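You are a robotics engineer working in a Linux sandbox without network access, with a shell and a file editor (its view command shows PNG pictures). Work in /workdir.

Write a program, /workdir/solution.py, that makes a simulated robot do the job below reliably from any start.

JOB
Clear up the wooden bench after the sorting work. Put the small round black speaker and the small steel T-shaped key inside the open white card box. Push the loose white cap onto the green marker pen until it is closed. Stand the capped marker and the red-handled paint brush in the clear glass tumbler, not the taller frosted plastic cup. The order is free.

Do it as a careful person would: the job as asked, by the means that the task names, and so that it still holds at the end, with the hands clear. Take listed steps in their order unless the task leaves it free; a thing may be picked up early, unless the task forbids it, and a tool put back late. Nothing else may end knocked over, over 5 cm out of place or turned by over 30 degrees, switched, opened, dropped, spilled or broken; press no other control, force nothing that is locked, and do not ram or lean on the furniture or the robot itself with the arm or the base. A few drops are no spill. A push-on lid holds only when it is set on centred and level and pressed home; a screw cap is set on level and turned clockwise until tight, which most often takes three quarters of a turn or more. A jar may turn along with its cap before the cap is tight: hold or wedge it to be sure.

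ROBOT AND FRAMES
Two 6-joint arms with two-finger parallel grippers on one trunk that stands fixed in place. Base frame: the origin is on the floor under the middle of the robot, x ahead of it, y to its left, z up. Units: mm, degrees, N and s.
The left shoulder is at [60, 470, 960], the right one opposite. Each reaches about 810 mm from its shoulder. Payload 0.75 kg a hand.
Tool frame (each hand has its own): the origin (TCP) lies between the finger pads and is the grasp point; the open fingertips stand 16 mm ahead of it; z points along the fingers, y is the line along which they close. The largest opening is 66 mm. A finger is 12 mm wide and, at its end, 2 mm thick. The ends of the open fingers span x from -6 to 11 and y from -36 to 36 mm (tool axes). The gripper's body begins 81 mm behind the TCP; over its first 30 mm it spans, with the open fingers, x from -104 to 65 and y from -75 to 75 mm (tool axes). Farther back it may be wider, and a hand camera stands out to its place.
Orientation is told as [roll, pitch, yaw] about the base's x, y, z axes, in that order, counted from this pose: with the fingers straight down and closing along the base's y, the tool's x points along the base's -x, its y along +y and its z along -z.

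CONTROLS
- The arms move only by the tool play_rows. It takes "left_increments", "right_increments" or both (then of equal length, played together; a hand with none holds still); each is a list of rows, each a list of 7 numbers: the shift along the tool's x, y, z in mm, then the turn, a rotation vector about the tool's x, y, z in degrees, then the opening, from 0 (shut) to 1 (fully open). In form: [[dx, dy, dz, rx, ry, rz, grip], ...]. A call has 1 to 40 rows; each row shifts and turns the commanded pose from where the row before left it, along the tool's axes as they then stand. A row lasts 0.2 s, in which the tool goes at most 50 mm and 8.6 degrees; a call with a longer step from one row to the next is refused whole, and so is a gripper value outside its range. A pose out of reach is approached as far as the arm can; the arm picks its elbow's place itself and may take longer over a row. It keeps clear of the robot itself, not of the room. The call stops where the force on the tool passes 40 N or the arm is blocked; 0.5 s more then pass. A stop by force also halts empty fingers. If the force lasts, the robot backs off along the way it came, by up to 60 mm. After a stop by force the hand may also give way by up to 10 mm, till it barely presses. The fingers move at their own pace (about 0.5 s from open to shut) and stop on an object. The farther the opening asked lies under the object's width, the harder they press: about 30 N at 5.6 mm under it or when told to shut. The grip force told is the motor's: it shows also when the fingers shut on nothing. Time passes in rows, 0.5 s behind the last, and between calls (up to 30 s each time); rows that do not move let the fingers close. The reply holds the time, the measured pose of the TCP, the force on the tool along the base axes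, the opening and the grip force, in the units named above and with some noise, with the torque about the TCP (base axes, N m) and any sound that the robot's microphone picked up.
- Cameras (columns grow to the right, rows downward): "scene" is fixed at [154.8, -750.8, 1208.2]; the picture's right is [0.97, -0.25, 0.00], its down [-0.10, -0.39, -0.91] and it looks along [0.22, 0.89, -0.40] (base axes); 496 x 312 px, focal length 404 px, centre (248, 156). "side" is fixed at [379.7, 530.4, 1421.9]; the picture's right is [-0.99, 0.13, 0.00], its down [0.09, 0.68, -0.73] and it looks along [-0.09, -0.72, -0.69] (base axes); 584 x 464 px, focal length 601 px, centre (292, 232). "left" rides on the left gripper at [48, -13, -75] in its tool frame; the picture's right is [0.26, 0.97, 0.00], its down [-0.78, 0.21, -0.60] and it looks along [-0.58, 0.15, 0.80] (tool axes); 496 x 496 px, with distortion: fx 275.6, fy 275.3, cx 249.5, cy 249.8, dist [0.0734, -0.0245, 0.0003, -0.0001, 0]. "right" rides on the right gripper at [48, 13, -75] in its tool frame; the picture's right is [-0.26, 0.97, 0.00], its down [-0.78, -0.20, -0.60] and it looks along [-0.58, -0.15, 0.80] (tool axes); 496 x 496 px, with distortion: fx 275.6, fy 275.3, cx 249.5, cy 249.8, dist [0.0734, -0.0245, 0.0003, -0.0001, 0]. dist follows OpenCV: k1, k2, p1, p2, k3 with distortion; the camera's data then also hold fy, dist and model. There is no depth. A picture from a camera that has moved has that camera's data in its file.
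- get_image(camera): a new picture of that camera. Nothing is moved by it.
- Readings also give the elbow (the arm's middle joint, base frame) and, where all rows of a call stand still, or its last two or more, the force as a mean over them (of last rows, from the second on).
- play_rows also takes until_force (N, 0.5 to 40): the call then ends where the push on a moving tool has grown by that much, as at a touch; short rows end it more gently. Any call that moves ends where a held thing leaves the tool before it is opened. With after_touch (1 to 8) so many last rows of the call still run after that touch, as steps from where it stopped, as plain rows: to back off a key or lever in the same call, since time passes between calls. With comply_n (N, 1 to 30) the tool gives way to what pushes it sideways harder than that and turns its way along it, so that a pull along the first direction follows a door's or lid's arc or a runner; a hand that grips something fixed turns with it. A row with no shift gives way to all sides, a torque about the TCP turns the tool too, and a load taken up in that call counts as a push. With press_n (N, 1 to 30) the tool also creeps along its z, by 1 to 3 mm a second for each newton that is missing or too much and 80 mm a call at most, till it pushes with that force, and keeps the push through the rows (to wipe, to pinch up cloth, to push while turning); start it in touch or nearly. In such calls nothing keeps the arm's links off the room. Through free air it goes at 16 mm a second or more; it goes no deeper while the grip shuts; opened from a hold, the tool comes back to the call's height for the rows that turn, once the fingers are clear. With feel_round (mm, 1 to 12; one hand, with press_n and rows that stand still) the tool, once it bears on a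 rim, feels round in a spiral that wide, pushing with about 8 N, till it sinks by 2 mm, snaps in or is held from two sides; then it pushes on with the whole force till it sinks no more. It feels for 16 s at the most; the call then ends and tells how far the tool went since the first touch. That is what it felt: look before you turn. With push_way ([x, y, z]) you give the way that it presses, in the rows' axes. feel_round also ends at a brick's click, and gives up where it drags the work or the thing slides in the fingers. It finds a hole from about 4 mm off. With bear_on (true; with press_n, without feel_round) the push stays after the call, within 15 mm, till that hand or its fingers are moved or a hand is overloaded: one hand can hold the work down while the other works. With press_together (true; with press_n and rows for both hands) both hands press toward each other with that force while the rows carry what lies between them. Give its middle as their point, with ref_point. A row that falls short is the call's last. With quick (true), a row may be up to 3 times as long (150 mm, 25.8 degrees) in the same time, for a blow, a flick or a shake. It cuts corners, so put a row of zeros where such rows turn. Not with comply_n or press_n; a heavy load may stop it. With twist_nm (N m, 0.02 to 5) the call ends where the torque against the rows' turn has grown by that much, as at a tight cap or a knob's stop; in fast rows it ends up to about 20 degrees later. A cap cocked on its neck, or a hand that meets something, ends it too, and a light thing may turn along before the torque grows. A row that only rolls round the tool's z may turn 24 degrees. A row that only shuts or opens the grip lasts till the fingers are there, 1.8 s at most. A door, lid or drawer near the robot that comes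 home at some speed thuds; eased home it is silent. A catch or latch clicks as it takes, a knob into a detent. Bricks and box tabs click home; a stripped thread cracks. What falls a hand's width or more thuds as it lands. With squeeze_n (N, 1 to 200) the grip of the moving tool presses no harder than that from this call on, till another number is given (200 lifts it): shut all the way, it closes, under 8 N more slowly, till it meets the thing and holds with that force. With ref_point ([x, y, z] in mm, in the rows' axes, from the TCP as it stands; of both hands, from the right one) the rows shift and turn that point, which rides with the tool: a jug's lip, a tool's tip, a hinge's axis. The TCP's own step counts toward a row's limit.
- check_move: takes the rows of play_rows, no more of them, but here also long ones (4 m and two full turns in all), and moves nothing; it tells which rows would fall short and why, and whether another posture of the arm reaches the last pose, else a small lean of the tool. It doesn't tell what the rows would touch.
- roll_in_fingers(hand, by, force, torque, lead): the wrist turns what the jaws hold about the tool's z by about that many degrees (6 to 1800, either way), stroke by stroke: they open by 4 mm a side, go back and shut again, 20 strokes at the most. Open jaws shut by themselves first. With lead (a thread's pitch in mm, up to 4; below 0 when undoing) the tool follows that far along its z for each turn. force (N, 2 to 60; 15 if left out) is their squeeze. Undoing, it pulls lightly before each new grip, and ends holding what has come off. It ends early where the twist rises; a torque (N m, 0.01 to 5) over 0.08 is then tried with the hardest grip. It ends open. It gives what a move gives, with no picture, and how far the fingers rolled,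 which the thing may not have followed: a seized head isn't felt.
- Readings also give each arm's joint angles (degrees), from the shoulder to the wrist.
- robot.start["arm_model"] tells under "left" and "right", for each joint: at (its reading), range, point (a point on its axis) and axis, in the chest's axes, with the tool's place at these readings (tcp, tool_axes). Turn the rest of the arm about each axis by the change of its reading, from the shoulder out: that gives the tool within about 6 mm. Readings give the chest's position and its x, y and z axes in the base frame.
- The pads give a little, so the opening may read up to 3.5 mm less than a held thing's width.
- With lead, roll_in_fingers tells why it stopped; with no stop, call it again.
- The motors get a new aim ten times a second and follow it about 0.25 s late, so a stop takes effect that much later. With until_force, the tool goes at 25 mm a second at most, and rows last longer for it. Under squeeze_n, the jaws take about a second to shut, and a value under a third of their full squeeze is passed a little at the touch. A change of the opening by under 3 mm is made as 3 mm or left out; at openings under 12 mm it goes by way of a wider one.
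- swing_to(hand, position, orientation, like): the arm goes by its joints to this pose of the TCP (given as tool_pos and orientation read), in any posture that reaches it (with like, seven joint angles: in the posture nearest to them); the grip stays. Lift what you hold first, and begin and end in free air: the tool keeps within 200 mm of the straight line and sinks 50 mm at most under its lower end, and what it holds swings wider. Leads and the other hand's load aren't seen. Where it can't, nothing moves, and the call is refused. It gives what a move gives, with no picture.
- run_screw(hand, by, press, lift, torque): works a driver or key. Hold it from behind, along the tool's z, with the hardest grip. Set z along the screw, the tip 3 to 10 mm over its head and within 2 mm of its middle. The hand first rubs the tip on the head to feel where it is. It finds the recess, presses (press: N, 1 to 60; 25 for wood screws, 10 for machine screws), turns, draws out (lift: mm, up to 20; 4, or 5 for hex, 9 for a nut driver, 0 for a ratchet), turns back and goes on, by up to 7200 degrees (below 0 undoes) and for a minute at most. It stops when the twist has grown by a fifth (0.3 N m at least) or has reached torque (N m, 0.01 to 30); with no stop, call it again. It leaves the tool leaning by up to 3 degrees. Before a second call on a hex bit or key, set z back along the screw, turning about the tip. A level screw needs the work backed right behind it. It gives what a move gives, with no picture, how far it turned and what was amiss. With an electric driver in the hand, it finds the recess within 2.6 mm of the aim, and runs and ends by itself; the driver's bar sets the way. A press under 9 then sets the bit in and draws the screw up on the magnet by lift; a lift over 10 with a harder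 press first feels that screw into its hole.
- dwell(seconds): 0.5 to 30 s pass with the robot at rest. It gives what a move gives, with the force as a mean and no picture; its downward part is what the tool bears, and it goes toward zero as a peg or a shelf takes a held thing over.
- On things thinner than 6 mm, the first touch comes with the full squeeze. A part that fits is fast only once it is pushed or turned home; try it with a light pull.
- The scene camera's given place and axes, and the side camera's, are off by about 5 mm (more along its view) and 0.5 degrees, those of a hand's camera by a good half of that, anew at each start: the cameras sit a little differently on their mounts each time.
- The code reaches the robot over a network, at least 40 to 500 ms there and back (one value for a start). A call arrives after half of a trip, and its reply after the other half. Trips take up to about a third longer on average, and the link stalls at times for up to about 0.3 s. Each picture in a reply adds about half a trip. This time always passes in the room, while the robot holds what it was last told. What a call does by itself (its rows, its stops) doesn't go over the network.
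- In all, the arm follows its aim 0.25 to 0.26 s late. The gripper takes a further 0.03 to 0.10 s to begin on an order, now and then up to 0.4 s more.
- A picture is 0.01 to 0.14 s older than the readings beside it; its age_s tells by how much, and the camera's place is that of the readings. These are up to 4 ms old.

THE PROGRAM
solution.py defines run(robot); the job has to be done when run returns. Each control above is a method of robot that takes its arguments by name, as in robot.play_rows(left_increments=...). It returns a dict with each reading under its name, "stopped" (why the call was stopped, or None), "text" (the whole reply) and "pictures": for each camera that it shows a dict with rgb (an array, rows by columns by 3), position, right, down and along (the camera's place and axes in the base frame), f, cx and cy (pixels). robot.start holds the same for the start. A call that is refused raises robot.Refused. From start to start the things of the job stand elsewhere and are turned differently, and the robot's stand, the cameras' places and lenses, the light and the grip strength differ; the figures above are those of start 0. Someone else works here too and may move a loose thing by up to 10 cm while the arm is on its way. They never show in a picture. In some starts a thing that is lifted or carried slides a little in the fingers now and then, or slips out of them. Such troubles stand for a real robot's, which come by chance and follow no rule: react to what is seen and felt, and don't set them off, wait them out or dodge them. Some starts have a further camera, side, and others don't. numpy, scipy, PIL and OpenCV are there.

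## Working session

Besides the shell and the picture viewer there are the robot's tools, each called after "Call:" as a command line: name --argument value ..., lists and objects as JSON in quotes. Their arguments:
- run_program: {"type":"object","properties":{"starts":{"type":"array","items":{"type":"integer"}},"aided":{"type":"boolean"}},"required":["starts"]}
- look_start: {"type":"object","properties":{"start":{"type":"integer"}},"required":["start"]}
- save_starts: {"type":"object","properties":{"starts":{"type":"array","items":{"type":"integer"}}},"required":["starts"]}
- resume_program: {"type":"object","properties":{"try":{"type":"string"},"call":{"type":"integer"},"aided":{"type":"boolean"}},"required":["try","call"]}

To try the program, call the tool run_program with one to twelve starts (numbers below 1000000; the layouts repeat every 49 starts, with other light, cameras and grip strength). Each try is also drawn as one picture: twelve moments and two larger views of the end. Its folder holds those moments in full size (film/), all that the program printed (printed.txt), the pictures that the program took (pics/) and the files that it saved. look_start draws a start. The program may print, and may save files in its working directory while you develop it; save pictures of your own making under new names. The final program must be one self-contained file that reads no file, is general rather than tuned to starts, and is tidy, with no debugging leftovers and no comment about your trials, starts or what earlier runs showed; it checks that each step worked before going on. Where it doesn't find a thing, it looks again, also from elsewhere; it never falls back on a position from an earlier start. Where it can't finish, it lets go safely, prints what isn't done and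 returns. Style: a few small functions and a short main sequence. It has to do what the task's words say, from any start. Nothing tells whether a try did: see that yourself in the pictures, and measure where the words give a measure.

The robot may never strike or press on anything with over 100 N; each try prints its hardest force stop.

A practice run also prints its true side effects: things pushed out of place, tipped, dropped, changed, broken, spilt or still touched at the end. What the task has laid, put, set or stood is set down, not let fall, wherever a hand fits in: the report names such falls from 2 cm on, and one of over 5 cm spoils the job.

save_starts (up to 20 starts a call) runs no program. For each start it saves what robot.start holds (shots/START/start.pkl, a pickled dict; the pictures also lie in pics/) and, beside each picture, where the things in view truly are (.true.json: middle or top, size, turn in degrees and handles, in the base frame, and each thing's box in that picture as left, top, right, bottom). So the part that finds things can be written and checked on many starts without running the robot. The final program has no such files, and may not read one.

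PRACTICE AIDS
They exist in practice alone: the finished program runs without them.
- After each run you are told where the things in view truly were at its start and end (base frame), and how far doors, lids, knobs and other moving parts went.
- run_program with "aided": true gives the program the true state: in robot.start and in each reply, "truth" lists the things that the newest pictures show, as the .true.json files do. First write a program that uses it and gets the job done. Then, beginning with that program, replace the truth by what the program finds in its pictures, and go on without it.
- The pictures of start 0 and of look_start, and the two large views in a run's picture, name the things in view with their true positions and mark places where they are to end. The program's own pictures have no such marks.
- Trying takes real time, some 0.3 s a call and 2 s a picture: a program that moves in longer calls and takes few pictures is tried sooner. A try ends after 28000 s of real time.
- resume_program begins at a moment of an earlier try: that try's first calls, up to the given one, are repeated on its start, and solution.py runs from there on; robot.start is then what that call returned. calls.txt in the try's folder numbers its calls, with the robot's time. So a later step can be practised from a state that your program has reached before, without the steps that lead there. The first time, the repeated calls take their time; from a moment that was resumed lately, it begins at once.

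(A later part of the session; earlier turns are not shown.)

Call:
save_starts --starts '[40,41,42,43,44,45,46,47,48,49,50,67,98,116]'

```text
shots/40: start.pkl, pics/000_scene.true.json, pics/000_right.true.json, pics/000_left.true.json, pics/000_side.true.json
shots/41: start.pkl, pics/000_scene.true.json, pics/000_right.true.json, pics/000_left.true.json, pics/000_side.true.json
shots/42: start.pkl, pics/000_scene.true.json, pics/000_right.true.json, pics/000_left.true.json, pics/000_side.true.json
shots/43: start.pkl, pics/000_scene.true.json, pics/000_right.true.json, pics/000_left.true.json, pics/000_side.true.json
shots/44: start.pkl, pics/000_scene.true.json, pics/000_right.true.json, pics/000_left.true.json, pics/000_side.true.json
shots/45: start.pkl, pics/000_scene.true.json, pics/000_right.true.json, pics/000_left.true.json, pics/000_side.true.json
shots/46: start.pkl, pics/000_scene.true.json, pics/000_right.true.json, pics/000_left.true.json, pics/000_side.true.json
shots/47: start.pkl, pics/000_scene.true.json, pics/000_right.true.json, pics/000_left.true.json, pics/000_side.true.json
shots/48: start.pkl, pics/000_scene.true.json, pics/000_right.true.json, pics/000_left.true.json, pics/000_side.true.json
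shots/49: start.pkl, pics/000_scene.true.json, pics/000_right.true.json, pics/000_left.true.json, pics/000_side.true.json
shots/50: start.pkl, pics/000_scene.true.json, pics/000_right.true.json, pics/000_left.true.json, pics/000_side.true.json
shots/67: start.pkl, pics/000_scene.true.json, pics/000_right.true.json, pics/000_left.true.json, pics/000_side.true.json
shots/98: start.pkl, pics/000_scene.true.json, pics/000_right.true.json, pics/000_left.true.json, pics/000_side.true.json
shots/116: start.pkl, pics/000_scene.true.json, pics/000_right.true.json, pics/000_left.true.json, pics/000_side.true.json
```

```bash
cd /workdir; cat > tab.py <<'E'
import json,glob,sys,pickle,os,numpy as np
def truth(s):
    T={}
    for f in glob.glob(f'shots/{s}/pics/*.true.json'):
        for t in json.load(open(f))['things']:
            if 'top' not in t: T[t['name']]=t
    return T
if __name__=='__main__':
  for s in sorted(int(x) for x in os.listdir('shots')):
    T=truth(s)
    d=pickle.load(open(f'shots/{s}/start.pkl','rb'))
    o='%3d '%s
    for n,k in [('green marker','M'),('marker cap','C'),('glass tumbler','G'),('frosted plastic cup','F'),('narrow red paint brush','B'),('small black speaker','S'),('small steel t key','K'),('white card insert','X')]:
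        t=T.get(n)
        o+=' %s(%4d,%4d,%4d)'%(k,*t['centre'][:2],t['yaw']) if t else ' %s(     ----     )'%k
    print(o, T['green marker']['foot_top_z'][0], len(d['pictures']))
E
python3 tab.py
```

```text
  0  M( 345, -75,   0) C( 345,  52, -90) G( 500,  80, -90) F( 588,  60, -90) B( 417,  62, -85) S( 431, -87, -75) K( 389,-242, -24) X( 531, -96,  -9) 733.0 4
  1  M( 345, -25,   0) C( 345, 102, -90) G( 500, 130, -90) F( 588, 110, -90) B( 383, 275, -97) S( 503, -99, 157) K( 425,-173,  55) X( 523,  15, 176) 733.0 4
  2  M( 395, -25,   0) C( 395, 102, -90) G( 550, 130, -90) F( 638, 110, -90) B( 475, 170, 110) S( 425,-202,-122) K( 476, -84,-178) X( 612, -65,  30) 733.0 4
  3  M( 345, -25,   0) C( 345, 102, -90) G( 500, 130, -90) F( 588, 110, -90) B( 397,  92, -90) S( 435,-130,  64) K( 412, -51,-120) X( 582, -36,-100) 733.0 4
  4  M( 395,  25,   0) C( 395, 152, -90) G( 550, 180, -90) F( 638, 160, -90) B( 453, 293, -84) S( 427, -86,  57) K( 516, -75, -12) X( 526,  23,-150) 733.0 4
  5  M( 345, -75,   0) C( 345,  52, -90) G( 500,  80, -90) F( 588,  60, -90) B( 409, 104,  97) S( 366,-185,  52) K( 395,-251,  18) X( 504, -86, 115) 733.0 4
  6  M( 345, -25,   0) C( 345, 102, -90) G( 500, 130, -90) F( 588, 110, -90) B( 410, 209, -91) S( 401, -54,  48) K( 387,-188,-103) X( 593, -70,  73) 733.0 4
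  7  M( 345, -25,   0) C( 345, 102, -90) G( 500, 130, -90) F( 588, 110, -90) B( 409, 129, 103) S( 386,-196,  47) K( 455, -44, 151) X( 567, -98,   9) 733.0 4
  8  M( 345, -25,   0) C( 345, 102, -90) G( 500, 130, -90) F( 588, 110, -90) B( 394, 254, 102) S( 435, -37,-133) K( 399,-154, 113) X( 553, -44,-106) 733.0 4
  9  M( 345, -25,   0) C( 345, 102, -90) G( 500, 130, -90) F(     ----     ) B( 407,  97, -86) S( 385,-139,-131) K( 425,-207,-165) X( 584, -73,-163) 733.0 4
 10  M( 395, -25,   0) C( 395, 102, -90) G( 550, 130, -90) F( 638, 110, -90) B( 475, 170, 110) S( 421,-119, 145) K( 509,-200, 112) X( 583, -50, 133) 733.0 4
 11  M( 345, -25,   0) C( 345, 102, -90) G( 500, 130, -90) F( 588, 110, -90) B( 425, 170, 110) S( 399,-113, -32) K( 374,-208,  15) X( 516, -56,-179) 733.0 4
 12  M( 345,-125,   0) C( 345,   2, -90) G( 500,  30, -90) F( 588,  10, -90) B( 425,  69, 110) S( 441,-213, -80) K( 459,-127,-105) X( 582,-173, 119) 733.0 4
 13  M( 345, -25,   0) C( 345, 102, -90) G( 500, 130, -90) F( 588, 110, -90) B( 425, 170, 110) S( 420, -72,-136) K( 381,-146, 126) X( 582, -36,  23) 733.0 4
 14  M( 345, -25,   0) C( 345, 102, -90) G( 500, 130, -90) F( 588, 110, -90) B( 403, 202, -86) S( 413, -40,  49) K( 439,-114,  88) X( 565, -41,-172) 733.0 4
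 15  M( 345, -25,   0) C( 345, 102, -90) G( 500, 130, -90) F( 588, 110, -90) B( 425, 170, 110) S( 368,-161,  60) K( 441,-131,-111) X( 572,   2,  -2) 733.0 4
 16  M( 345, -25,   0) C( 345, 102, -90) G( 444,  59,-149) F( 588, 110, -90) B( 361, 226,  85) S( 395,-134, -17) K( 416, -66,-149) X( 583, -62,  52) 733.0 4
 17  M( 345, -25,   0) C( 345, 102, -90) G( 500, 130, -90) F( 588, 110, -90) B( 425, 170, 110) S( 438,-131, -69) K( 516,-121, -18) X( 467,  25,   0) 733.0 4
 18  M( 262,-297, -45) C( 352,-207,-135) G( 481,-297,-135) F( 529,-373,-135) B( 437,-140,  47) S( 284,-402,  -6) K( 250,-478,-121) X( 413,-465,-113) 733.0 4
 19  M( 345, -25,   0) C( 345, 102, -90) G( 484, 114,-107) F( 588, 110, -90) B( 373, 252, 112) S( 358,-152,  52) K( 441, -88,  61) X( 549, -44, 100) 733.0 4
 20  M( 395,  25,   0) C( 395, 152, -90) G( 550, 180, -90) F(     ----     ) B( 475, 220, 110) S( 413,-138,-113) K( 493,-105,   8) X( 505,  13,-148) 733.0 4
 21  M( 345,-125,   0) C( 345,   2, -90) G( 500,  30, -90) F( 588,  10, -90) B( 425,  69, 110) S( 421,-194,-177) K( 445,-293,-135) X( 604,-145,  92) 733.0 4
 22  M( 345, -25,   0) C( 345, 102, -90) G( 500, 130, -90) F( 588, 110, -90) B( 387, 142,  91) S( 361,-197,  67) K( 433,-138, -85) X( 486, -14,  75) 733.0 4
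 23  M( 345, -25,   0) C( 345, 102, -90) G( 500, 130, -90) F( 588, 110, -90) B( 413,  61,  83) S( 384,-137, -73) K( 457, -89,-105) X( 556, -54, -64) 733.0 4
 24  M( 345, -25,   0) C( 345, 102, -90) G( 432,  44,  91) F( 588, 110, -90) B( 416, 222, -88) S( 450,-172, -90) K( 423, -62, -63) X( 552, -69, 100) 733.0 4
 25  M( 345, -25,   0) C( 345, 102, -90) G( 434, 118, -46) F( 588, 110, -90) B( 381, 276,-103) S( 409,-204,-175) K( 425, -70,-128) X( 561, -78, -48) 733.0 4
 26  M( 345, -25,   0) C( 345, 102, -90) G( 500, 130, -90) F( 588, 110, -90) B( 425, 169, 110) S( 401,-192,-138) K( 459,-134, -95) X( 566, -50, -61) 733.0 4
 27  M( 345, -25,   0) C( 345, 102, -90) G( 473,  74,  75) F( 588, 110, -90) B( 405, 223, -95) S( 358,-189,-166) K( 448,-185, 146) X( 479, -55,  96) 733.0 4
 28  M( 345, -25,   0) C( 345, 102, -90) G( 500, 130, -90) F( 588, 110, -90) B( 395, 184,  99) S( 390,-140, 151) K( 452,-180, -81) X( 443, -30,  79) 733.0 4
 29  M( 345, -75,   0) C( 345,  52, -90) G( 500,  80, -90) F( 588,  60, -90) B( 388, 126,  86) S( 368,-258,  96) K( 401, -99, 128) X( 599, -89, -87) 733.0 4
 30  M( 345, -25,   0) C( 345, 102, -90) G( 500, 130, -90) F( 588, 110, -90) B( 387, 195,  93) S( 359,-189, 134) K( 452,-132,  37) X( 490, -28, -97) 733.0 4
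 31  M( 345, -25,   0) C( 345, 102, -90) G( 482, 101,  83) F( 588, 110, -90) B( 353, 256,  88) S( 388,-190,-150) K( 462,-200, -74) X( 574, -44,-161) 733.0 4
 32  M( 395, -75,   0) C( 395,  52, -90) G( 550,  80, -90) F( 638,  60, -90) B( 446, 212,  85) S( 490,-205,-123) K( 480,-127,  23) X( 615, -72,  36) 733.0 4
 33  M( 345, -25,   0) C( 345, 102, -90) G( 500, 130, -90) F( 588, 110, -90) B( 384, 293,  91) S( 375,-214, -88) K( 406, -86,  96) X( 587, -63,-173) 733.0 4
 34  M( 345, -25,   0) C( 345, 102, -90) G( 500, 130, -90) F( 588, 110, -90) B( 412, 170,  85) S( 362,-202,  23) K( 420,-117,  87) X( 549, -48, 131) 733.0 4
 35  M( 345, -75,   0) C( 345,  52, -90) G( 488,  63,-175) F( 588,  60, -90) B( 398, 113, -84) S( 395,-235, 132) K( 460,-235,-103) X( 488,-102, 172) 733.0 4
 36  M( 345, -75,   0) C( 345,  52, -90) G( 500,  80, -90) F( 588,  60, -90) B( 425, 119, 110) S( 379,-171, -38) K( 447,-245, 148) X( 500,-114,  84) 733.0 4
 37  M( 345, -25,   0) C( 345, 102, -90) G( 500, 130, -90) F( 588, 110, -90) B( 425, 169, 110) S( 443,-209, 105) K( 406, -65, 145) X( 529, -56, 174) 733.0 4
 38  M( 345, -25,   0) C( 345, 102, -90) G( 500, 130, -90) F( 588, 110, -90) B( 425, 170, 110) S( 373,-213, 179) K( 435, -35,-120) X( 570, -11,  91) 733.0 4
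 39  M( 395, -25,   0) C( 395, 102, -90) G( 550, 130, -90) F( 638, 110, -90) B( 419, 251,-108) S( 455,-129,-125) K( 495,-209, 152) X( 514, -19, -31) 733.0 4
 40  M( 345, -25,   0) C( 345, 102, -90) G( 500, 130, -90) F( 588, 110, -90) B( 377, 209, -72) S( 370,-129,  34) K( 426,-210, -12) X( 460, -43,  80) 733.0 4
 41  M( 345, -25,   0) C( 345, 102, -90) G( 500, 130, -90) F( 588, 110, -90) B( 402, 233, -96) S( 395,-107, -75) K( 461,-158,-103) X( 555, -12, 124) 733.0 4
 42  M( 345,-125,   0) C( 345,   2, -90) G( 500,  30, -90) F( 588,  10, -90) B( 425,  70, 110) S( 436,-181, 142) K( 387,-308, 147) X( 560,-156,   3) 733.0 4
 43  M( 345, -25,   0) C( 345, 102, -90) G( 500, 130, -90) F( 588, 110, -90) B( 425, 170, 110) S( 390,-188,-129) K( 403, -44,-117) X( 524, -64, 146) 733.0 4
 44  M( 345, -25,   0) C( 345, 102, -90) G( 500, 130, -90) F( 588, 110, -90) B( 393, 213,  82) S( 413,-204, -96) K( 497,-120,-160) X( 435, -13, 138) 733.0 4
 45  M( 395, -75,   0) C( 395,  52, -90) G( 550,  80, -90) F( 638,  60, -90) B( 423, 191, 103) S( 408,-249,-126) K( 486,-223, -79) X( 487, -76,  75) 733.0 4
 46  M( 395, -25,   0) C( 395, 102, -90) G( 520, 137, -39) F( 638, 110, -90) B( 417, 212,  84) S( 456,-195,-103) K( 459, -58, -77) X( 576, -13, 172) 733.0 4
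 47  M( 345, -75,   0) C( 345,  52, -90) G( 500,  80, -90) F( 588,  60, -90) B( 401, 117, -86) S( 423,-176,-100) K( 424, -97, -43) X( 552, -75, 117) 733.0 4
 48  M( 345, -25,   0) C( 345, 102, -90) G( 500, 130, -90) F( 588, 110, -90) B( 414, 127,  88) S( 365,-137,-118) K( 454,-122,  93) X( 572, -63,-135) 733.0 4
 49  M( 345, -75,   0) C( 345,  52, -90) G( 500,  80, -90) F( 588,  60, -90) B( 417,  62, -85) S( 431, -87, -75) K( 389,-242, -24) X( 531, -96,  -9) 733.0 4
 50  M( 345, -25,   0) C( 345, 102, -90) G( 500, 130, -90) F( 588, 110, -90) B( 383, 275, -97) S( 503, -99, 157) K( 425,-173,  55) X( 523,  15, 176) 733.0 4
 67  M( 262,-297, -45) C( 352,-207,-135) G( 481,-297,-135) F( 529,-373,-135) B( 437,-140,  47) S( 284,-402,  -6) K( 250,-478,-121) X( 413,-465,-113) 733.0 4
 98  M( 345, -75,   0) C( 345,  52, -90) G( 500,  80, -90) F( 588,  60, -90) B( 417,  62, -85) S( 431, -87, -75) K( 388,-242, -24) X( 531, -96,  -9) 733.0 4
116  M( 262,-297, -45) C( 352,-207,-135) G( 481,-297,-135) F( 529,-373,-135) B( 437,-140,  47) S( 284,-402,  -6) K( 250,-478,-121) X( 413,-465,-113) 733.0 4
```

```bash
cd /workdir; mkdir -p dev; cat > dev/explib.py <<'E'
import numpy as np, pickle, cv2, time
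from scipy.spatial.transform import Rotation as Rot
R0=np.diag([-1.,1,-1])
LOG=[]
class B:
    def __init__(s,robot):
        s.r=robot; s.last=robot.start; s.grip={'left':1.,'right':1.}; LOG.append(('start',{},robot.start))
    def call(s,name,**k):
        o=getattr(s.r,name)(**k); LOG.append((name,k,o))
        if 'left_tool_pos' in o: s.last=o
        return o
    def pose(s,h):
        return np.array(s.last[h+'_tool_pos']),Rot.from_euler('xyz',s.last[h+'_orientation'],degrees=True).as_matrix()@R0
    def rows(s,h,p,R,v=30,w=6,hold=1):
        p0,Ra=s.pose(h)
        rv=Rot.from_matrix(Ra.T@R).as_rotvec(degrees=True)
        n=int(max(1,np.ceil(np.linalg.norm(p-p0)/v),np.ceil(np.linalg.norm(rv)/w)))
        out=[];Rc=Ra
        for i in range(n):
            out.append([*(Rc.T@(p-p0)/n),*(rv/n),s.grip[h]]); Rc=Rc@Rot.from_rotvec(rv/n,degrees=True).as_matrix()
        return [[float(x) for x in r] for r in out]+[[0,0,0,0,0,0,s.grip[h]]]*hold
    def go(s,h,p,R,v=30,w=6,**k):
        p=np.array(p,float)
        o=s.call('play_rows',**{h+'_increments':s.rows(h,p,R,v,w)},**k)
        p1,R1=s.pose(h)
        print(h,'go',p.round(1),'err',(p1-p).round(1),Rot.from_matrix(R1@R.T).as_rotvec(degrees=True).round(1),o['stopped'],o[h+'_wrist_force'],list(o.get('pictures',{})),o['clock'])
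        return o
    def setgrip(s,h,g,n=3,**k):
        s.grip[h]=g
        o=s.call('play_rows',**{h+'_increments':[[0,0,0,0,0,0,g]]*n},**k)
        print(h,'grip',g,o[h+'_width'],o[h+'_gripper_force'])
        return o
    def pic(s,c):
        return s.call('get_image',camera=c)
    def save(s):
        pickle.dump(LOG,open('log.pkl','wb'))
def E(r,p,y): return Rot.from_euler('xyz',[r,p,y],degrees=True).as_matrix()@R0
E
cat dev/explib.py > solution.py; cat >> solution.py <<'E'
def run(robot):
    b=B(robot)
    try:
        o=b.go('left',[345,102,900],E(0,0,0)); print(o['text']); print(o.keys())
        o=b.pic('left'); print(o['text']); print(o.keys())
        b.go('left',[345,102,900],E(0,0,0))
        b.go('left',[345,102,900],E(0,0,0))
        b.go('left',[355,102,810],E(0,0,0)); b.pic('left')
        b.go('left',[355,102,800],E(0,0,0)); b.pic('left')
        b.go('left',[345,110,800],E(0,0,-90)); b.pic('left')
        b.go('left',[345,10,790],E(0,0,-90)); b.pic('left')
        b.go('left',[345,10,790],E(0,0,0)); b.pic('left')
        b.go('left',[400,250,820],E(0,0,0)); b.pic('left')
        b.go('left',[400,250,920],E(0,0,0))
        b.go('left',[480,130,920],E(0,-20,0)); b.pic('left')
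        b.go('right',[430,-170,800],E(0,0,0)); b.pic('right')
        b.go('right',[490,-100,830],E(0,-20,0)); b.pic('right')
        b.setgrip('right',0.5); b.pic('right')
        b.setgrip('right',0.0); b.pic('right')
        b.pic('scene'); b.pic('side')
        print(b.call('check_move',right_increments=[[0,300,0,0,0,0,0]]))
    finally:
        b.save()
E
```

```text
(no output)
```

Call:
run_program --starts '[1]' --aided true

```text
start 1: the program ran to its end; ended at 30 s after 30 calls; force stops 0; side effects: none; picture: runs/004_start1/film.png
truly, at the start (base frame, mm): small black speaker middle [503.0, -99.0, 742.0], turned 157.0 degrees; white card insert top [523.0, 15.0, 736.0], turned 176.0 degrees; small steel t key middle [425.0, -173.0, 738.0], turned 55.0 degrees; green marker middle [345.0, -25.0, 743.0], turned 0.0 degrees; glass tumbler middle [500.0, 130.0, 780.0], turned -90.0 degrees; narrow red paint brush middle [383.0, 275.0, 741.0], turned -97.0 degrees; marker cap middle [345.0, 102.0, 752.0], turned -90.0 degrees; frosted plastic cup middle [588.0, 110.0, 797.0], turned -90.0 degrees; black three-way socket wrench middle [515.0, 285.0, 742.0], turned -90.0 degrees; white card insert middle [523.0, 15.0, 763.0], turned 176.0 degrees; pale grey light switch middle [427.0, -302.0, 740.0], turned -73.0 degrees; black webbing strap middle [416.0, -338.0, 743.0], its own corners [[414.0, -465.0, 735.0], [406.0, -305.0, 747.0], [387.0, -282.0, 741.0], [384.0, -458.0, 735.0]], 88% lying open
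truly, at the end (base frame, mm): small black speaker middle [503.0, -99.0, 742.0], turned 157.0 degrees; white card insert top [523.0, 15.0, 736.0], turned 176.0 degrees; small steel t key middle [425.0, -173.0, 738.0], turned 55.0 degrees; green marker middle [345.0, -25.0, 743.0], turned 0.0 degrees; glass tumbler middle [500.0, 130.0, 780.0], turned -90.0 degrees; narrow red paint brush middle [383.0, 275.0, 741.0], turned -97.0 degrees; black trim bar middle [570.0, -170.0, 741.0], turned 0.0 degrees; white card insert middle [523.0, 15.0, 763.0], turned 176.0 degrees; frosted plastic cup middle [588.0, 110.0, 797.0], turned -90.0 degrees; red perfume bottle middle [571.0, -271.0, 749.0], turned 35.0 degrees; pale grey light switch middle [427.0, -302.0, 740.0], turned -73.0 degrees; marker cap middle [345.0, 128.0, 752.0], turned -104.0 degrees; black three-way socket wrench middle [515.0, 285.0, 742.0], turned -90.0 degrees; black webbing strap middle [416.0, -338.0, 743.0], its own corners [[414.0, -465.0, 735.0], [406.0, -305.0, 747.0], [387.0, -282.0, 741.0], [384.0, -458.0, 735.0]], 88% lying open; black power adapter middle [451.0, -539.0, 749.0], turned 176.0 degrees
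truly, parts that move: perfume bottle sprayer slides from 0 (shut) to 2 (open) mm: -0 at the start, -0 to -0 on the way, -0 at the end
 2 at its end (1 is at the shoulder); short by 189.0 mm and 0.0 degrees; no clear posture reaches the last pose from here)', 'truth': [{'name': 'small black speaker', 'centre': [503.0, -99.0, 742.0], 'size': [40.0, 40.0, 15.0], 'yaw': 157.0, 'tilt': 0, 'foot_top_z': [734.0, 749.0]}, {'name': 'white card insert', 'top': [523.0, 15.0, 736.0], 'size': [106.0, 66.0], 'yaw': 176.0}, {'name': 'small steel t key', 'centre': [425.0, -173.0, 738.0], 'size': [61.0, 26.0, 7.0], 'yaw': 55.0, 'tilt': 0, 'foot_top_z': [734.0, 741.0]}, {'name': 'green marker', 'centre': [345.0, -25.0, 743.0], 'size': [17.0, 17.0, 108.0], 'yaw': 0.0, 'tilt': 90, 'foot_top_z': [733.0, 753.0]}, {'name': 'glass tumbler', 'centre': [500.0, 130.0, 780.0], 'size': [80.0, 78.0, 92.0], 'yaw': -90.0, 'tilt': 0, 'foot_top_z': [734.0, 826.0]}, {'name': 'narrow red paint brush', 'centre': [383.0, 275.0, 741.0], 'size': [169.0, 34.0, 14.0], 'yaw': -97.0, 'tilt': 0, 'foot_top_z': [734.0, 749.0]}, {'name': 'black trim bar', 'centre': [570.0, -170.0, 741.0], 'size': [145.0, 23.0, 13.0], 'yaw': 0.0, 'tilt': 0, 'foot_top_z': [734.0, 747.0]}, {'name': 'white card insert', 'centre': [523.0, 15.0, 763.0], 'size': [114.0, 74.0, 58.0], 'yaw': 176.0, 'tilt': 0, 'foot_top_z': [734.0, 792.0]}, {'name': 'frosted plastic cup', 'centre': [588.0, 110.0, 797.0], 'size': [82.0, 82.0, 126.0], 'yaw': -90.0, 'tilt': 0, 'foot_top_z': [734.0, 860.0]}, {'name': 'red perfume bottle', 'centre': [571.0, -271.0, 749.0], 'size': [89.0, 49.0, 29.0], 'yaw': 35.0, 'tilt': 0, 'foot_top_z': [734.0, 763.0]}, {'name': 'pale grey light switch', 'centre': [427.0, -302.0, 740.0], 'size': [86.0, 86.0, 12.0], 'yaw': -73.0,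 'tilt': 0, 'foot_top_z': [734.0, 746.0]}, {'name': 'marker cap', 'centre': [345.0, 128.0, 752.0], 'size': [19.0, 17.0, 36.0], 'yaw': -104.0, 'tilt': 0, 'foot_top_z': [734.0, 770.0]}, {'name': 'black three-way socket wrench', 'centre': [515.0, 285.0, 742.0], 'size': [115.0, 133.0, 16.0], 'yaw': -90.0, 'tilt': 0, 'foot_top_z': [734.0, 750.0]}, {'name': 'black webbing strap', 'centre': [416.0, -338.0, 743.0], 'corners': [[457.0, -264.0, 753.0], [426.0, -246.0, 756.0], [384.0, -458.0, 735.0], [414.0, -465.0, 735.0]], 'top_z': 763.0, 'own_corners': [[414.0, -465.0, 735.0], [406.0, -305.0, 747.0], [387.0, -282.0, 741.0], [384.0, -458.0, 735.0]], 'lies_open': 0.88}, {'name': 'black power adapter', 'centre': [451.0, -539.0, 749.0], 'size': [80.0, 47.0, 28.0], 'yaw': 176.0, 'tilt': 0, 'foot_top_z': [734.0, 763.0]}], 'pictures': {}}
```

```bash
cd /workdir; ls runs/004_start1 runs/004_start1/pics | head -60; cut -c1-260 runs/004_start1/printed.txt | head -90; head -20 runs/004_start1/calls.txt | cut -c1-200
```

```text
runs/004_start1:
calls.txt
film
film.png
log.pkl
pics
printed.txt
solution.py

runs/004_start1/pics:
000_left.json
000_left.png
000_right.json
000_right.png
000_scene.json
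000_scene.png
000_side.json
000_side.png
002_left.json
002_left.png
007_left.json
007_left.png
009_left.json
009_left.png
011_left.json
011_left.png
014_left.json
014_left.png
016_left.json
016_left.png
019_left.json
019_left.png
022_left.json
022_left.png
025_right.json
025_right.png
027_right.json
027_right.png
029_right.json
029_right.png
031_right.json
031_right.png
032_scene.json
032_scene.png
033_side.json
033_side.png
left go [345. 102. 900.] err [-1.3  3.2  2.9] [ 0.1  0.1 -0. ] None [-11.1, 14.3, -0.6] [] 2.0
clock: 2.0
left_tool_pos: [343.7, 105.2, 902.9]
left_orientation: [0.1, 0.1, 0.0]
left_wrist_force: [-11.1, 14.3, -0.6]
left_torque: [0.27, 0.32, -0.03]
left_width: 65.9
left_gripper_force: 0.0
left_joint angles: [52.1, 25.1, 0.0, 85.1, 0.1, 70.0, 52.0]
left_elbow: [170.9, 326.9, 1206.0]
right_tool_pos: [270.4, -104.3, 1064.8]
right_orientation: [-0.6, 0.2, 0.0]
right_wrist_force: [2.6, 3.7, 3.8]
right_torque: [-0.32, 0.27, 0.02]
right_width: 65.9
right_gripper_force: 0.1
right_joint angles: [60.1, 13.0, 0.0, 72.2, -0.1, 95.6, 60.0]
right_elbow: [122.0, -361.0, 1238.9]
left joints allow a turn about the tool's z of: [220.0, -120.0]
chest position: [-0.1, 0.0, 959.9]
chest axes: [[1.0, 0.0, 0.0], [0.0, 1.0, 0.0], [0.0, 0.0, 1.0]]
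dict_keys(['stopped', 'text', 'clock', 'left_tool_pos', 'left_orientation', 'left_wrist_force', 'left_torque', 'left_width', 'left_gripper_force', 'left_joint angles', 'left_elbow', 'right_tool_pos', 'right_orientation', 'right_wrist_force', 'right_torque', 'r
taken
dict_keys(['stopped', 'text', 'taken', 'truth', 'pictures'])
left go [345. 102. 900.] err [0.5 0.4 0.1] [ 0.1  0.1 -0. ] None [-10.5, 14.7, 0.7] [] 3.0
left go [345. 102. 900.] err [ 1.8 -2.3  0.3] [-0.3 -0.4 -0. ] None [-0.7, 1.9, 2.2] [] 4.0
left go [355. 102. 810.] err [-0.8 -5.4  3.3] [-0.5 -0.4 -0.1] None [2.8, -2.3, 5.6] [] 5.6
left go [355. 102. 800.] err [-0.1  0.7 -0.5] [0. 0. 0.] None [-2.2, 1.7, 4.4] [] 6.6
left go [345. 110. 800.] err [ -0.6   5.6 -15.1] [1.3 1.3 0.2] None [10.3, -13.2, -4.9] [] 10.5
left go [345.  10. 790.] err [ 0.3 -1.1 12.3] [-0.8 -1.   0. ] None [-12.7, 21.5, 1.6] [] 12.1
left go [345.  10. 790.] err [-1.  -0.6 -0.1] [ 0.1  0.2 -0.6] None [-11.3, 17.6, 3.4] [] 16.3
left go [400. 250. 820.] err [ -3.8  -0.7 -11.8] [0.4 1.2 0.4] None [14.0, -9.1, -5.6] [] 18.9
left go [400. 250. 920.] err [-3.2  2.4 -2.7] [0.3 0.6 0.1] None [-1.7, -0.4, -10.1] [] 20.6
left go [480. 130. 920.] err [ 2.5  2.3 16.9] [-0.7 -1.4 -0. ] None [-14.2, 13.4, -2.1] [] 22.4
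right go [ 430. -170.  800.] err [-3.6 -1.1  5.3] [ 0.   0.4 -0.2] None [-13.8, -10.4, 3.2] [] 25.4
right go [ 490. -100.  830.] err [ 0.2 -1.9 -1.8] [ 0.1  0.3 -0.1] None [-14.3, -15.6, 2.2] [] 27.1
right grip 0.5 33.1 0.0
right grip 0.0 0.0 25.5
{'stopped': None, 'text': 'right hand would fall short: row 1 (row 1: joint 2 at its end (1 is at the shoulder); short by 189.0 mm and 0.0 degrees; no clear posture reaches the last pose from here)', 'right hand would fall short': 'row 1 (row 1: joint 2 at its
1 2.0 s play_rows
2 2.0 s get_image
3 3.0 s play_rows
4 4.0 s play_rows
5 5.6 s play_rows
6 5.6 s get_image
7 6.6 s play_rows
8 6.7 s get_image
9 10.5 s play_rows
10 10.5 s get_image
11 12.1 s play_rows
12 12.2 s get_image
13 16.3 s play_rows
14 16.4 s get_image
15 18.9 s play_rows
16 19.0 s get_image
17 20.6 s play_rows
18 22.4 s play_rows
19 22.4 s get_image
20 25.4 s play_rows
```

```bash
cd /workdir; cat > grid.py <<'E'
import sys,cv2,numpy as np,os
out=sys.argv[1];n=int(sys.argv[2]);fs=sys.argv[3:]
S=int(os.environ.get('S',496))
ims=[]
for f in fs:
    im=cv2.imread(f); k=S/max(im.shape[:2]); im=cv2.resize(im,None,fx=k,fy=k,interpolation=cv2.INTER_AREA if k<1 else cv2.INTER_CUBIC)
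    im=np.pad(im,((0,S-im.shape[0]),(0,S-im.shape[1]),(0,0))).copy()
    cv2.putText(im,os.path.basename(f)[:-4],(4,16),0,.55,(0,255,255),1); ims.append(im)
while len(ims)%n: ims.append(ims[0]*0)
cv2.imwrite(out,np.vstack([np.hstack(ims[i:i+n]) for i in range(0,len(ims),n)]))
E
cd runs/004_start1/pics; python3 /workdir/grid.py /workdir/v/a.png 4 002_left.png 007* 009_left.png 011_left.png 014_left.png 016_left.png 019_left.png 022_left.png 025_right.png 027_right.png 029_right.png 031_right.png 2>/dev/null || python3 /workdir/grid.py /workdir/v/a.png 4 002_left.png 007_left.png 009_left.png 011_left.png 014_left.png 016_left.png 019_left.png 022_left.png 025_right.png 027_right.png 029_right.png 031_right.png
```

```text
(no output)
```

View /workdir/v/a.png

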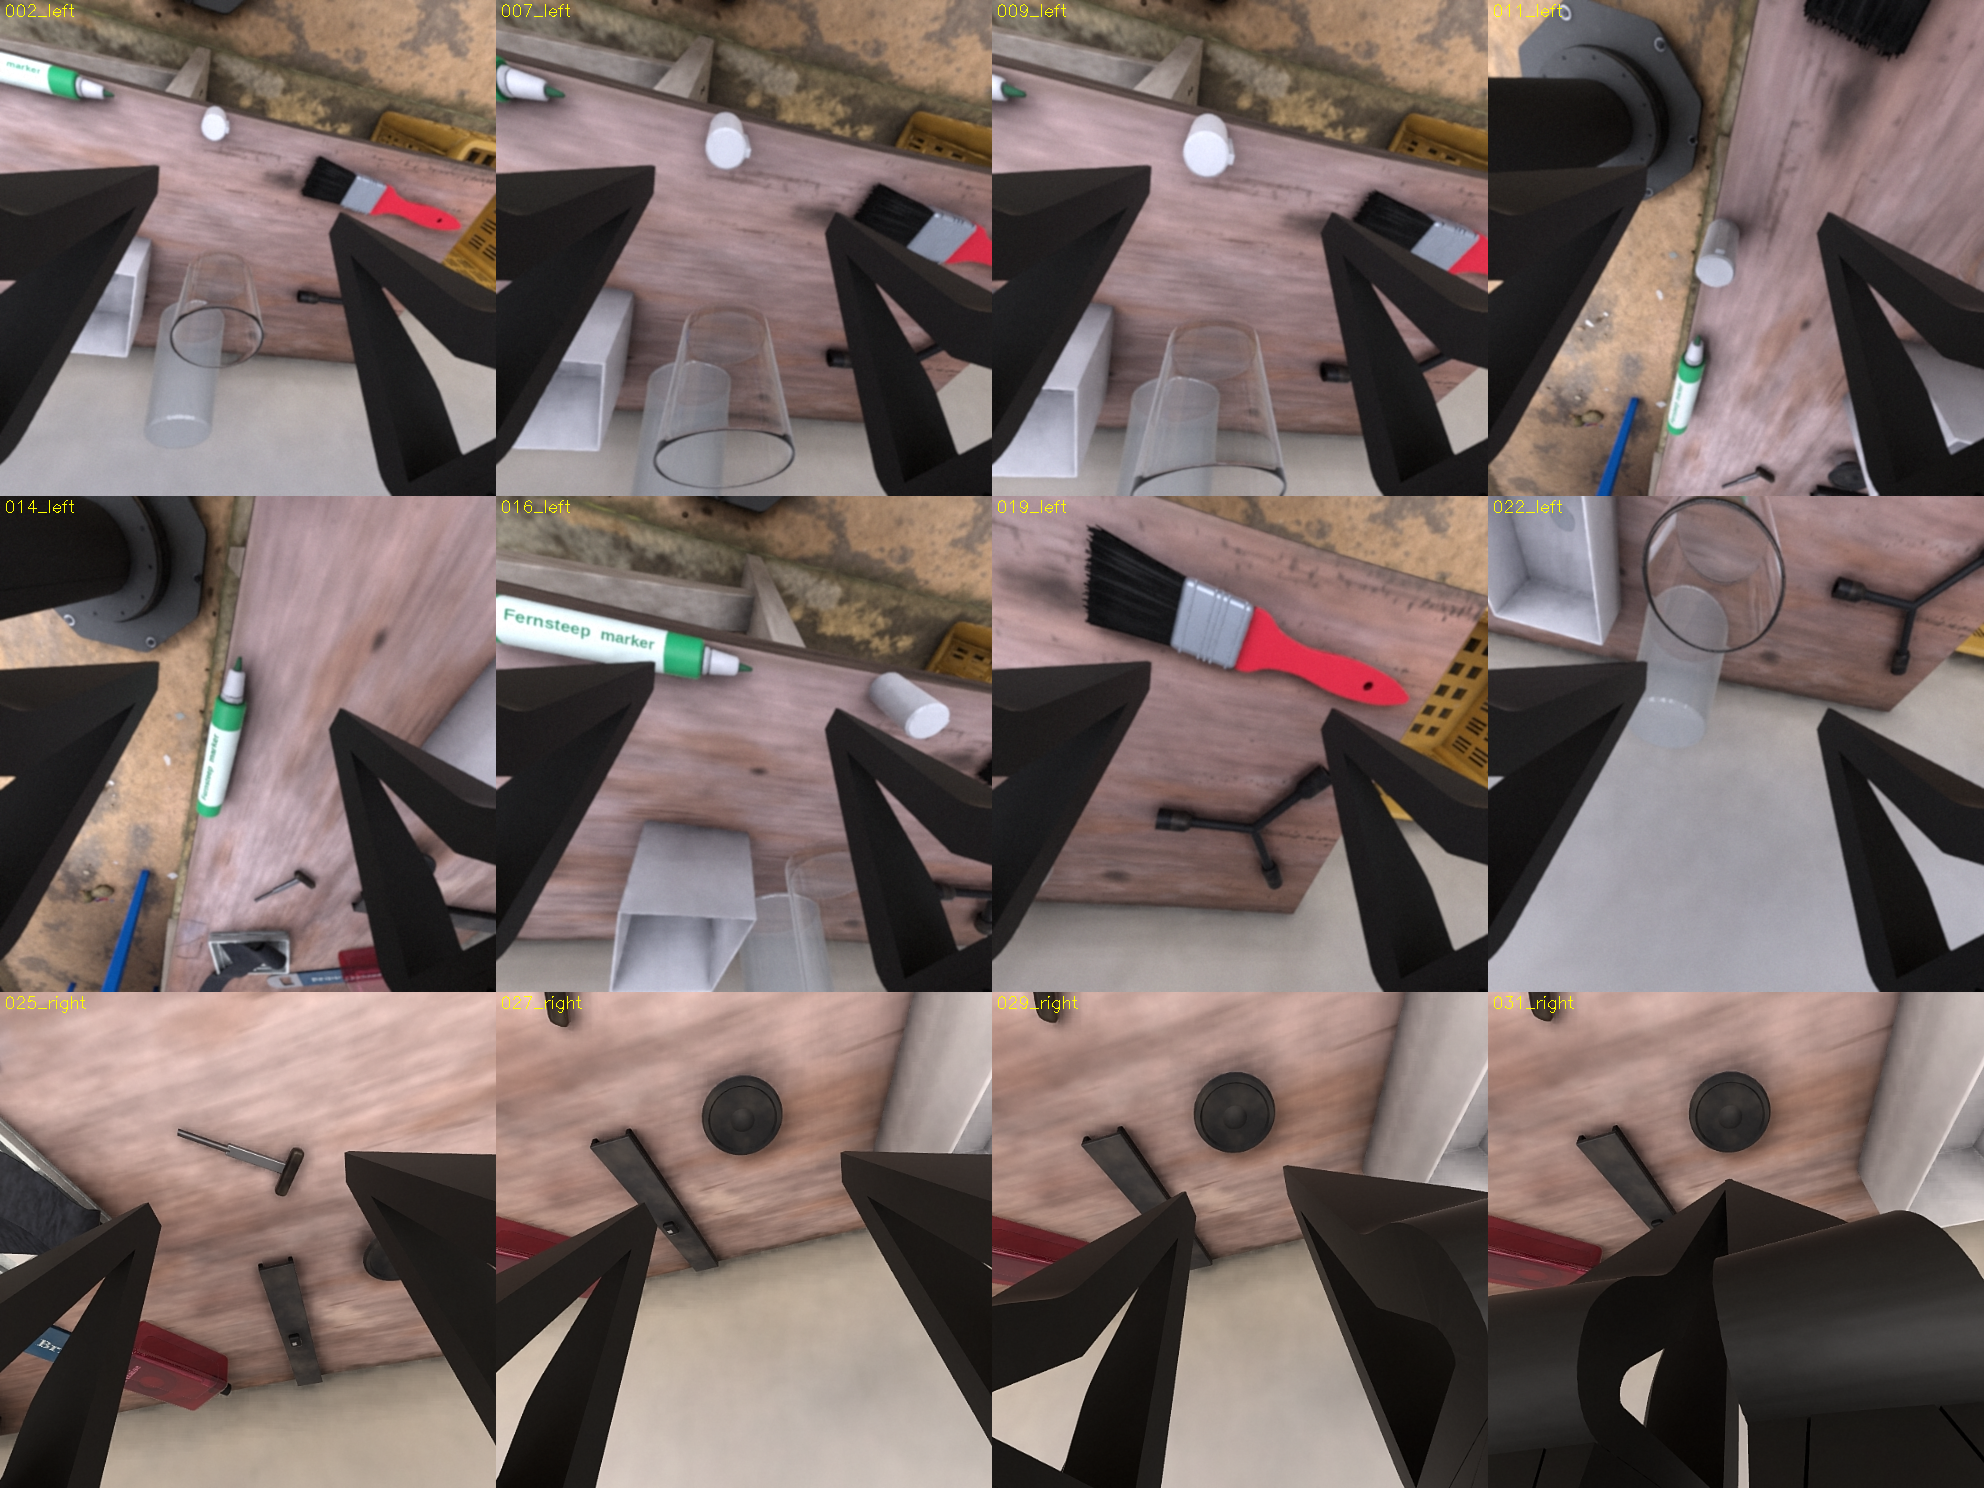

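```bash
cd /workdir; cat > dev/an1.py <<'E'
import pickle,numpy as np,cv2,sys
L=pickle.load(open(sys.argv[1]+'/log.pkl','rb'))
def proj(p,X):
    R=np.array([p['right'],p['down'],p['along']]);c=R@(np.array(X,float)-p['position'])
    x,y=c[:2]/c[2]
    if 'dist' in p:
        k=p['dist'];r2=x*x+y*y;f=1+k[0]*r2+k[1]*r2*r2;x*=f;y*=f
    return np.array([p['f']*x+p['cx'],p.get('fy',p['f'])*y+p['cy']])
for i,(n,k,o) in enumerate(L):
    for c,p in o.get('pictures',{}).items():
        if c in('left','right'):
            print(i,c,p['position'],[(t['name'][-8:],t['centre'],proj(p,t['centre']).round().tolist()) for t in o['truth'] if t['name'] in('marker cap','small black speaker') and 'centre' in t])
print(L[2][2]['truth'][:3])
E
python3 dev/an1.py runs/004_start1
```

```text
0 right [ 223.1  -89.6 1139.4] [(' speaker', [503.0, -99.0, 742.0], [288.0, 240.0]), ('rker cap', [345.0, 102.0, 752.0], [430.0, 107.0])]
0 left [ 268.2  147.7 1121. ] [(' speaker', [503.0, -99.0, 742.0], [35.0, 186.0]), ('rker cap', [345.0, 102.0, 752.0], [193.0, 109.0])]
2 left [296.2  92.1 977.4] [(' speaker', [503.0, -99.0, 742.0], [5.0, 230.0]), ('rker cap', [345.0, 102.0, 752.0], [245.0, 125.0])]
6 left [305.5  84.8 887.7] [(' speaker', [503.0, -99.0, 742.0], [-71.0, 287.0]), ('rker cap', [345.0, 102.0, 752.0], [266.0, 151.0])]
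8 left [306.9  89.9 873.9] [(' speaker', [503.0, -99.0, 742.0], [-106.0, 302.0]), ('rker cap', [345.0, 102.0, 752.0], [254.0, 157.0])]
10 left [333.5 162.  860.7] [(' speaker', [503.0, -99.0, 742.0], [354.0, 437.0]), ('rker cap', [345.0, 102.0, 752.0], [243.0, 222.0])]
12 left [331.6  58.2 875.9] [(' speaker', [503.0, -99.0, 742.0], [403.0, 339.0]), ('rker cap', [345.0, 102.0, 752.0], [336.0, -162.0])]
14 left [296.2  -3.1 864.6] [(' speaker', [503.0, -99.0, 742.0], [47.0, 346.0]), ('rker cap', [345.0, 102.0, 752.0], [439.0, 232.0])]
16 left [349.8 235.4 883.7] [(' speaker', [503.0, -99.0, 742.0], [-97.0, 220.0]), ('rker cap', [345.0, 128.0, 752.0], [-84.0, -80.0])]
19 left [410.7 120.2 988.8] [(' speaker', [503.0, -99.0, 742.0], [-79.0, -77.0]), ('rker cap', [345.0, 128.0, 752.0], [115.0, 890.0])]
21 right [ 379.1 -157.   880. ] [(' speaker', [503.0, -99.0, 742.0], [393.0, 254.0]), ('rker cap', [345.0, 128.0, 752.0], [-163127.0, 99219.0])]
23 right [420.3 -87.9 882.4] [(' speaker', [503.0, -99.0, 742.0], [244.0, 118.0]), ('rker cap', [345.0, 128.0, 752.0], [1265165.0, -1354359.0])]
25 right [421.1 -86.2 882.1] [(' speaker', [503.0, -99.0, 742.0], [240.0, 116.0]), ('rker cap', [345.0, 128.0, 752.0], [847099.0, -917956.0])]
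27 right [421.3 -86.2 882.2] [(' speaker', [503.0, -99.0, 742.0], [240.0, 115.0]), ('rker cap', [345.0, 128.0, 752.0], [900736.0, -970920.0])]
[{'name': 'small black speaker', 'centre': [503.0, -99.0, 742.0], 'size': [40.0, 40.0, 15.0], 'yaw': 157.0, 'tilt': 0, 'foot_top_z': [734.0, 749.0]}, {'name': 'white card insert', 'top': [523.0, 15.0, 736.0], 'size': [106.0, 66.0], 'yaw': 176.0}, {'name': 'small steel t key', 'centre': [425.0, -173.0, 738.0], 'size': [61.0, 26.0, 7.0], 'yaw': 55.0, 'tilt': 0, 'foot_top_z': [734.0, 741.0]}]
```

```bash
cd /workdir; cat > dev/kin.py <<'E'
import numpy as np
from scipy.spatial.transform import Rotation as Rot
SIGN={'left':-1.,'right':1.}
SH={'left':np.array([60.,470,960]),'right':np.array([60.,-470,960])}
def rx(a): c,s=np.cos(a),np.sin(a); return np.array([[1,0,0],[0,c,-s],[0,s,c]])
def ry(a): c,s=np.cos(a),np.sin(a); return np.array([[c,0,s],[0,1,0],[-s,0,c]])
def rz(a): c,s=np.cos(a),np.sin(a); return np.array([[c,-s,0],[s,c,0],[0,0,1]])
RT=np.array([[0,0,1.],[0,1,0],[-1,0,0]])
L6=199.7
def fk(h,q,full=False):
    q=np.radians(q);s=SIGN[h]
    R1=rz(s*q[0]);R2=R1@ry(q[1]);e=SH[h]+R2@[60,0,300]
    R3=R2@ry(q[2]-np.pi/2);w=e+R3[:,0]*300
    R4=R3@rx(s*q[3]);R5=R4@ry(q[4]);R6=R5@rx(s*q[5])
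    p=w+R6[:,0]*L6
    if full:
        return p,R6@RT,np.array([SH[h],SH[h],e,w,w,w]),np.array([[0,0,s],R1[:,1],R1[:,1],s*R3[:,0],R4[:,1],s*R5[:,0]])
    return p,R6@RT
def jac(h,q):
    p,R,o,a=fk(h,q,True)
    return np.vstack([np.cross(a,p-o).T,a.T])
def ik(h,p,R,ref=None):
    s=SIGN[h];w=p-R[:,2]*L6-SH[h]
    q1=np.arctan2(w[1],w[0]);r=np.hypot(w[0],w[1]);d=np.linalg.norm(w);l=np.hypot(60,300)
    c=(l*l+d*d-300**2)/(2*l*d)
    if abs(c)>1: return None
    q2=np.arctan2(r,w[2])-np.arccos(c)-np.arctan2(60,300)
    q3=np.pi/2-np.arctan2(60,300)*0+np.arccos((d*d-l*l-300**2)/(2*l*300))+np.arctan2(60,300)-np.pi/2
    M=(rz(q1)@ry(q2+q3-np.pi/2)).T@R@RT.T
    q5=np.arccos(np.clip(M[0,0],-1,1));q4=np.arctan2(M[1,0],-M[2,0]);q6=np.arctan2(M[0,1],M[0,2])
    c=[np.degrees([s*q1,q2,q3,s*q4,q5,s*q6]),np.degrees([s*q1,q2,q3,s*q4+np.pi,-q5,s*q6+np.pi])]
    c=[(x+180)%360-180 for x in c]
    if ref is None: return c[0]
    return min(c,key=lambda x:np.abs(x-ref).sum())
def jq(o,h): return np.array(o[h+'_joint angles'])[[0,1,3,4,5,6]]
E
cat > dev/an2.py <<'E'
import pickle,sys
from kin import *
L=pickle.load(open(sys.argv[1]+'/log.pkl','rb'))
for n,k,o in L:
    if 'left_tool_pos' in o:
        for h in ['left','right']:
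            p,R=fk(h,jq(o,h));Rr=Rot.from_euler('xyz',o[h+'_orientation'],degrees=True).as_matrix()@np.diag([-1,1,-1])
            print(h,(p-o[h+'_tool_pos']).round(1),Rot.from_matrix(R@Rr.T).as_rotvec(degrees=True).round(1),(ik(h,np.array(o[h+'_tool_pos']),Rr)-jq(o,h)).round(2),end='   ')
        print()
E
python3 dev/an2.py runs/004_start1
```

```text
left [ 0.4 -0.2 -0.1] [0. 0. 0.] [ 0.02 -0.08  0.07  0.01 -0.01  0.02]   right [ 0.5  0.4 -0.1] [ 0.  -0.   0.1] [ 0.02 -0.08  0.09  0.01  0.05  0.11]   
left [ 0.1 -0.3  0. ] [-0.   0.1 -0.1] [ 0.02 -0.09  0.16 -0.08 -0.13  0.11]   right [ 0.3  0.1 -0.6] [-0.1  0.1  0.1] [ 0.05 -0.17  0.13 -0.03 -0.14  0.13]   
left [-0.2 -0.7  0.3] [ 0.   0.1 -0.1] [-0.04 -0.1   0.22 -0.08 -0.18  0.05]   right [ 0.3  0.1 -0.5] [-0.1  0.1  0.1] [ 0.05 -0.17  0.15 -0.03 -0.16  0.13]   
left [-0.2  0.  -0.7] [0.  0.1 0.1] [-0.   -0.07 -0.03 -0.04  0.02 -0.05]   right [ 0.3  0.1 -0.5] [-0.1  0.1  0.1] [ 0.05 -0.17  0.15 -0.03 -0.16  0.13]   
left [ 0.2 -0.7  0. ] [-0.  -0.  -0.1] [-0.03 -0.07  0.14 -0.   -0.01  0.07]   right [ 0.5  0.4 -0.4] [-0.1  0.1  0.1] [ 0.05 -0.17  0.17 -0.03 -0.08  0.13]   
left [ 0.4 -0.5 -0.5] [-0.1  0.1 -0. ] [ 0.04 -0.15  0.18 -0.1  -0.03  0.14]   right [ 0.5  0.4 -0.4] [-0.1  0.1  0.1] [ 0.05 -0.17  0.17 -0.03 -0.08  0.13]   
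left [-0.  -0.2 -0.1] [0.1 0.  0. ] [-0.04 -0.08  0.12  0.05 -0.11 -0.07]   right [0.4 0.1 0.5] [0.  0.  0.1] [ 0.05 -0.05  0.17 -0.03 -0.09  0.14]   
left [ 0.3 -0.  -0.2] [ 0.1  0.  -0.1] [ 0.01 -0.13  0.21  0.03 -0.18  0.11]   right [0.5 0.1 0.6] [0.  0.  0.1] [ 0.06 -0.07  0.2  -0.03 -0.12  0.15]   
left [ 0.3 -0.3 -0. ] [ 0.  -0.  -0.1] [-0.   -0.09  0.18  0.03 -0.1   0.05]   right [ 0.3 -0.2  0.1] [-0.1  0.1 -0. ] [ 0.06 -0.07  0.1  -0.03 -0.12  0.05]   
left [ 0.3 -0.2 -0.3] [-0.   0.1  0. ] [ 0.02 -0.13  0.15 -0.07 -0.1   0.03]   right [0.5 0.1 0. ] [ 0.  0. -0.] [ 0.06 -0.07  0.1  -0.03 -0.02  0.05]   
left [ 0.4 -0.1  0.4] [ 0.   0.  -0.1] [ 0.03 -0.05  0.16 -0.02 -0.14  0.1 ]   right [0.5 0.1 0. ] [ 0.  0. -0.] [ 0.06 -0.07  0.1  -0.03 -0.02  0.05]   
left [ 0.2 -0.4 -0.1] [-0.1  0.1  0. ] [ 0.02 -0.1   0.16 -0.13 -0.06  0.06]   right [-0.2  0.5  0. ] [0.  0.  0.1] [-0.05 -0.06  0.09 -0.03 -0.01  0.04]   
left [ 0.1  0.6 -0.8] [0.1 0.1 0. ] [ 0.06 -0.07 -0.01 -0.03 -0.06  0.06]   right [ 0.2  0.6 -0.3] [0.1 0.  0.1] [-0.   -0.11  0.15 -0.1  -0.03  0.13]   
left [-0.1 -0.4 -0.3] [ 0.  -0.  -0.1] [-0.06 -0.06  0.03  0.06  0.01 -0.01]   right [ 0.2  0.4 -0.2] [-0.   0.   0.1] [-0.01 -0.11  0.17 -0.04 -0.08  0.09]   
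left [ 0.2 -0.7  0.2] [-0.   0.  -0.1] [-0.03 -0.1   0.21 -0.04 -0.08  0.07]   right [0.5 0.6 0.1] [ 0.  -0.   0.1] [ 0.01 -0.11  0.23 -0.07 -0.05  0.16]   
left [-0.  -0.5  0.1] [-0.   0.  -0.1] [-0.03 -0.05  0.11 -0.04 -0.03  0.05]   right [0.7 0.7 0.4] [0.1 0.  0. ] [ 0.04 -0.1   0.28 -0.17 -0.07  0.17]   
```

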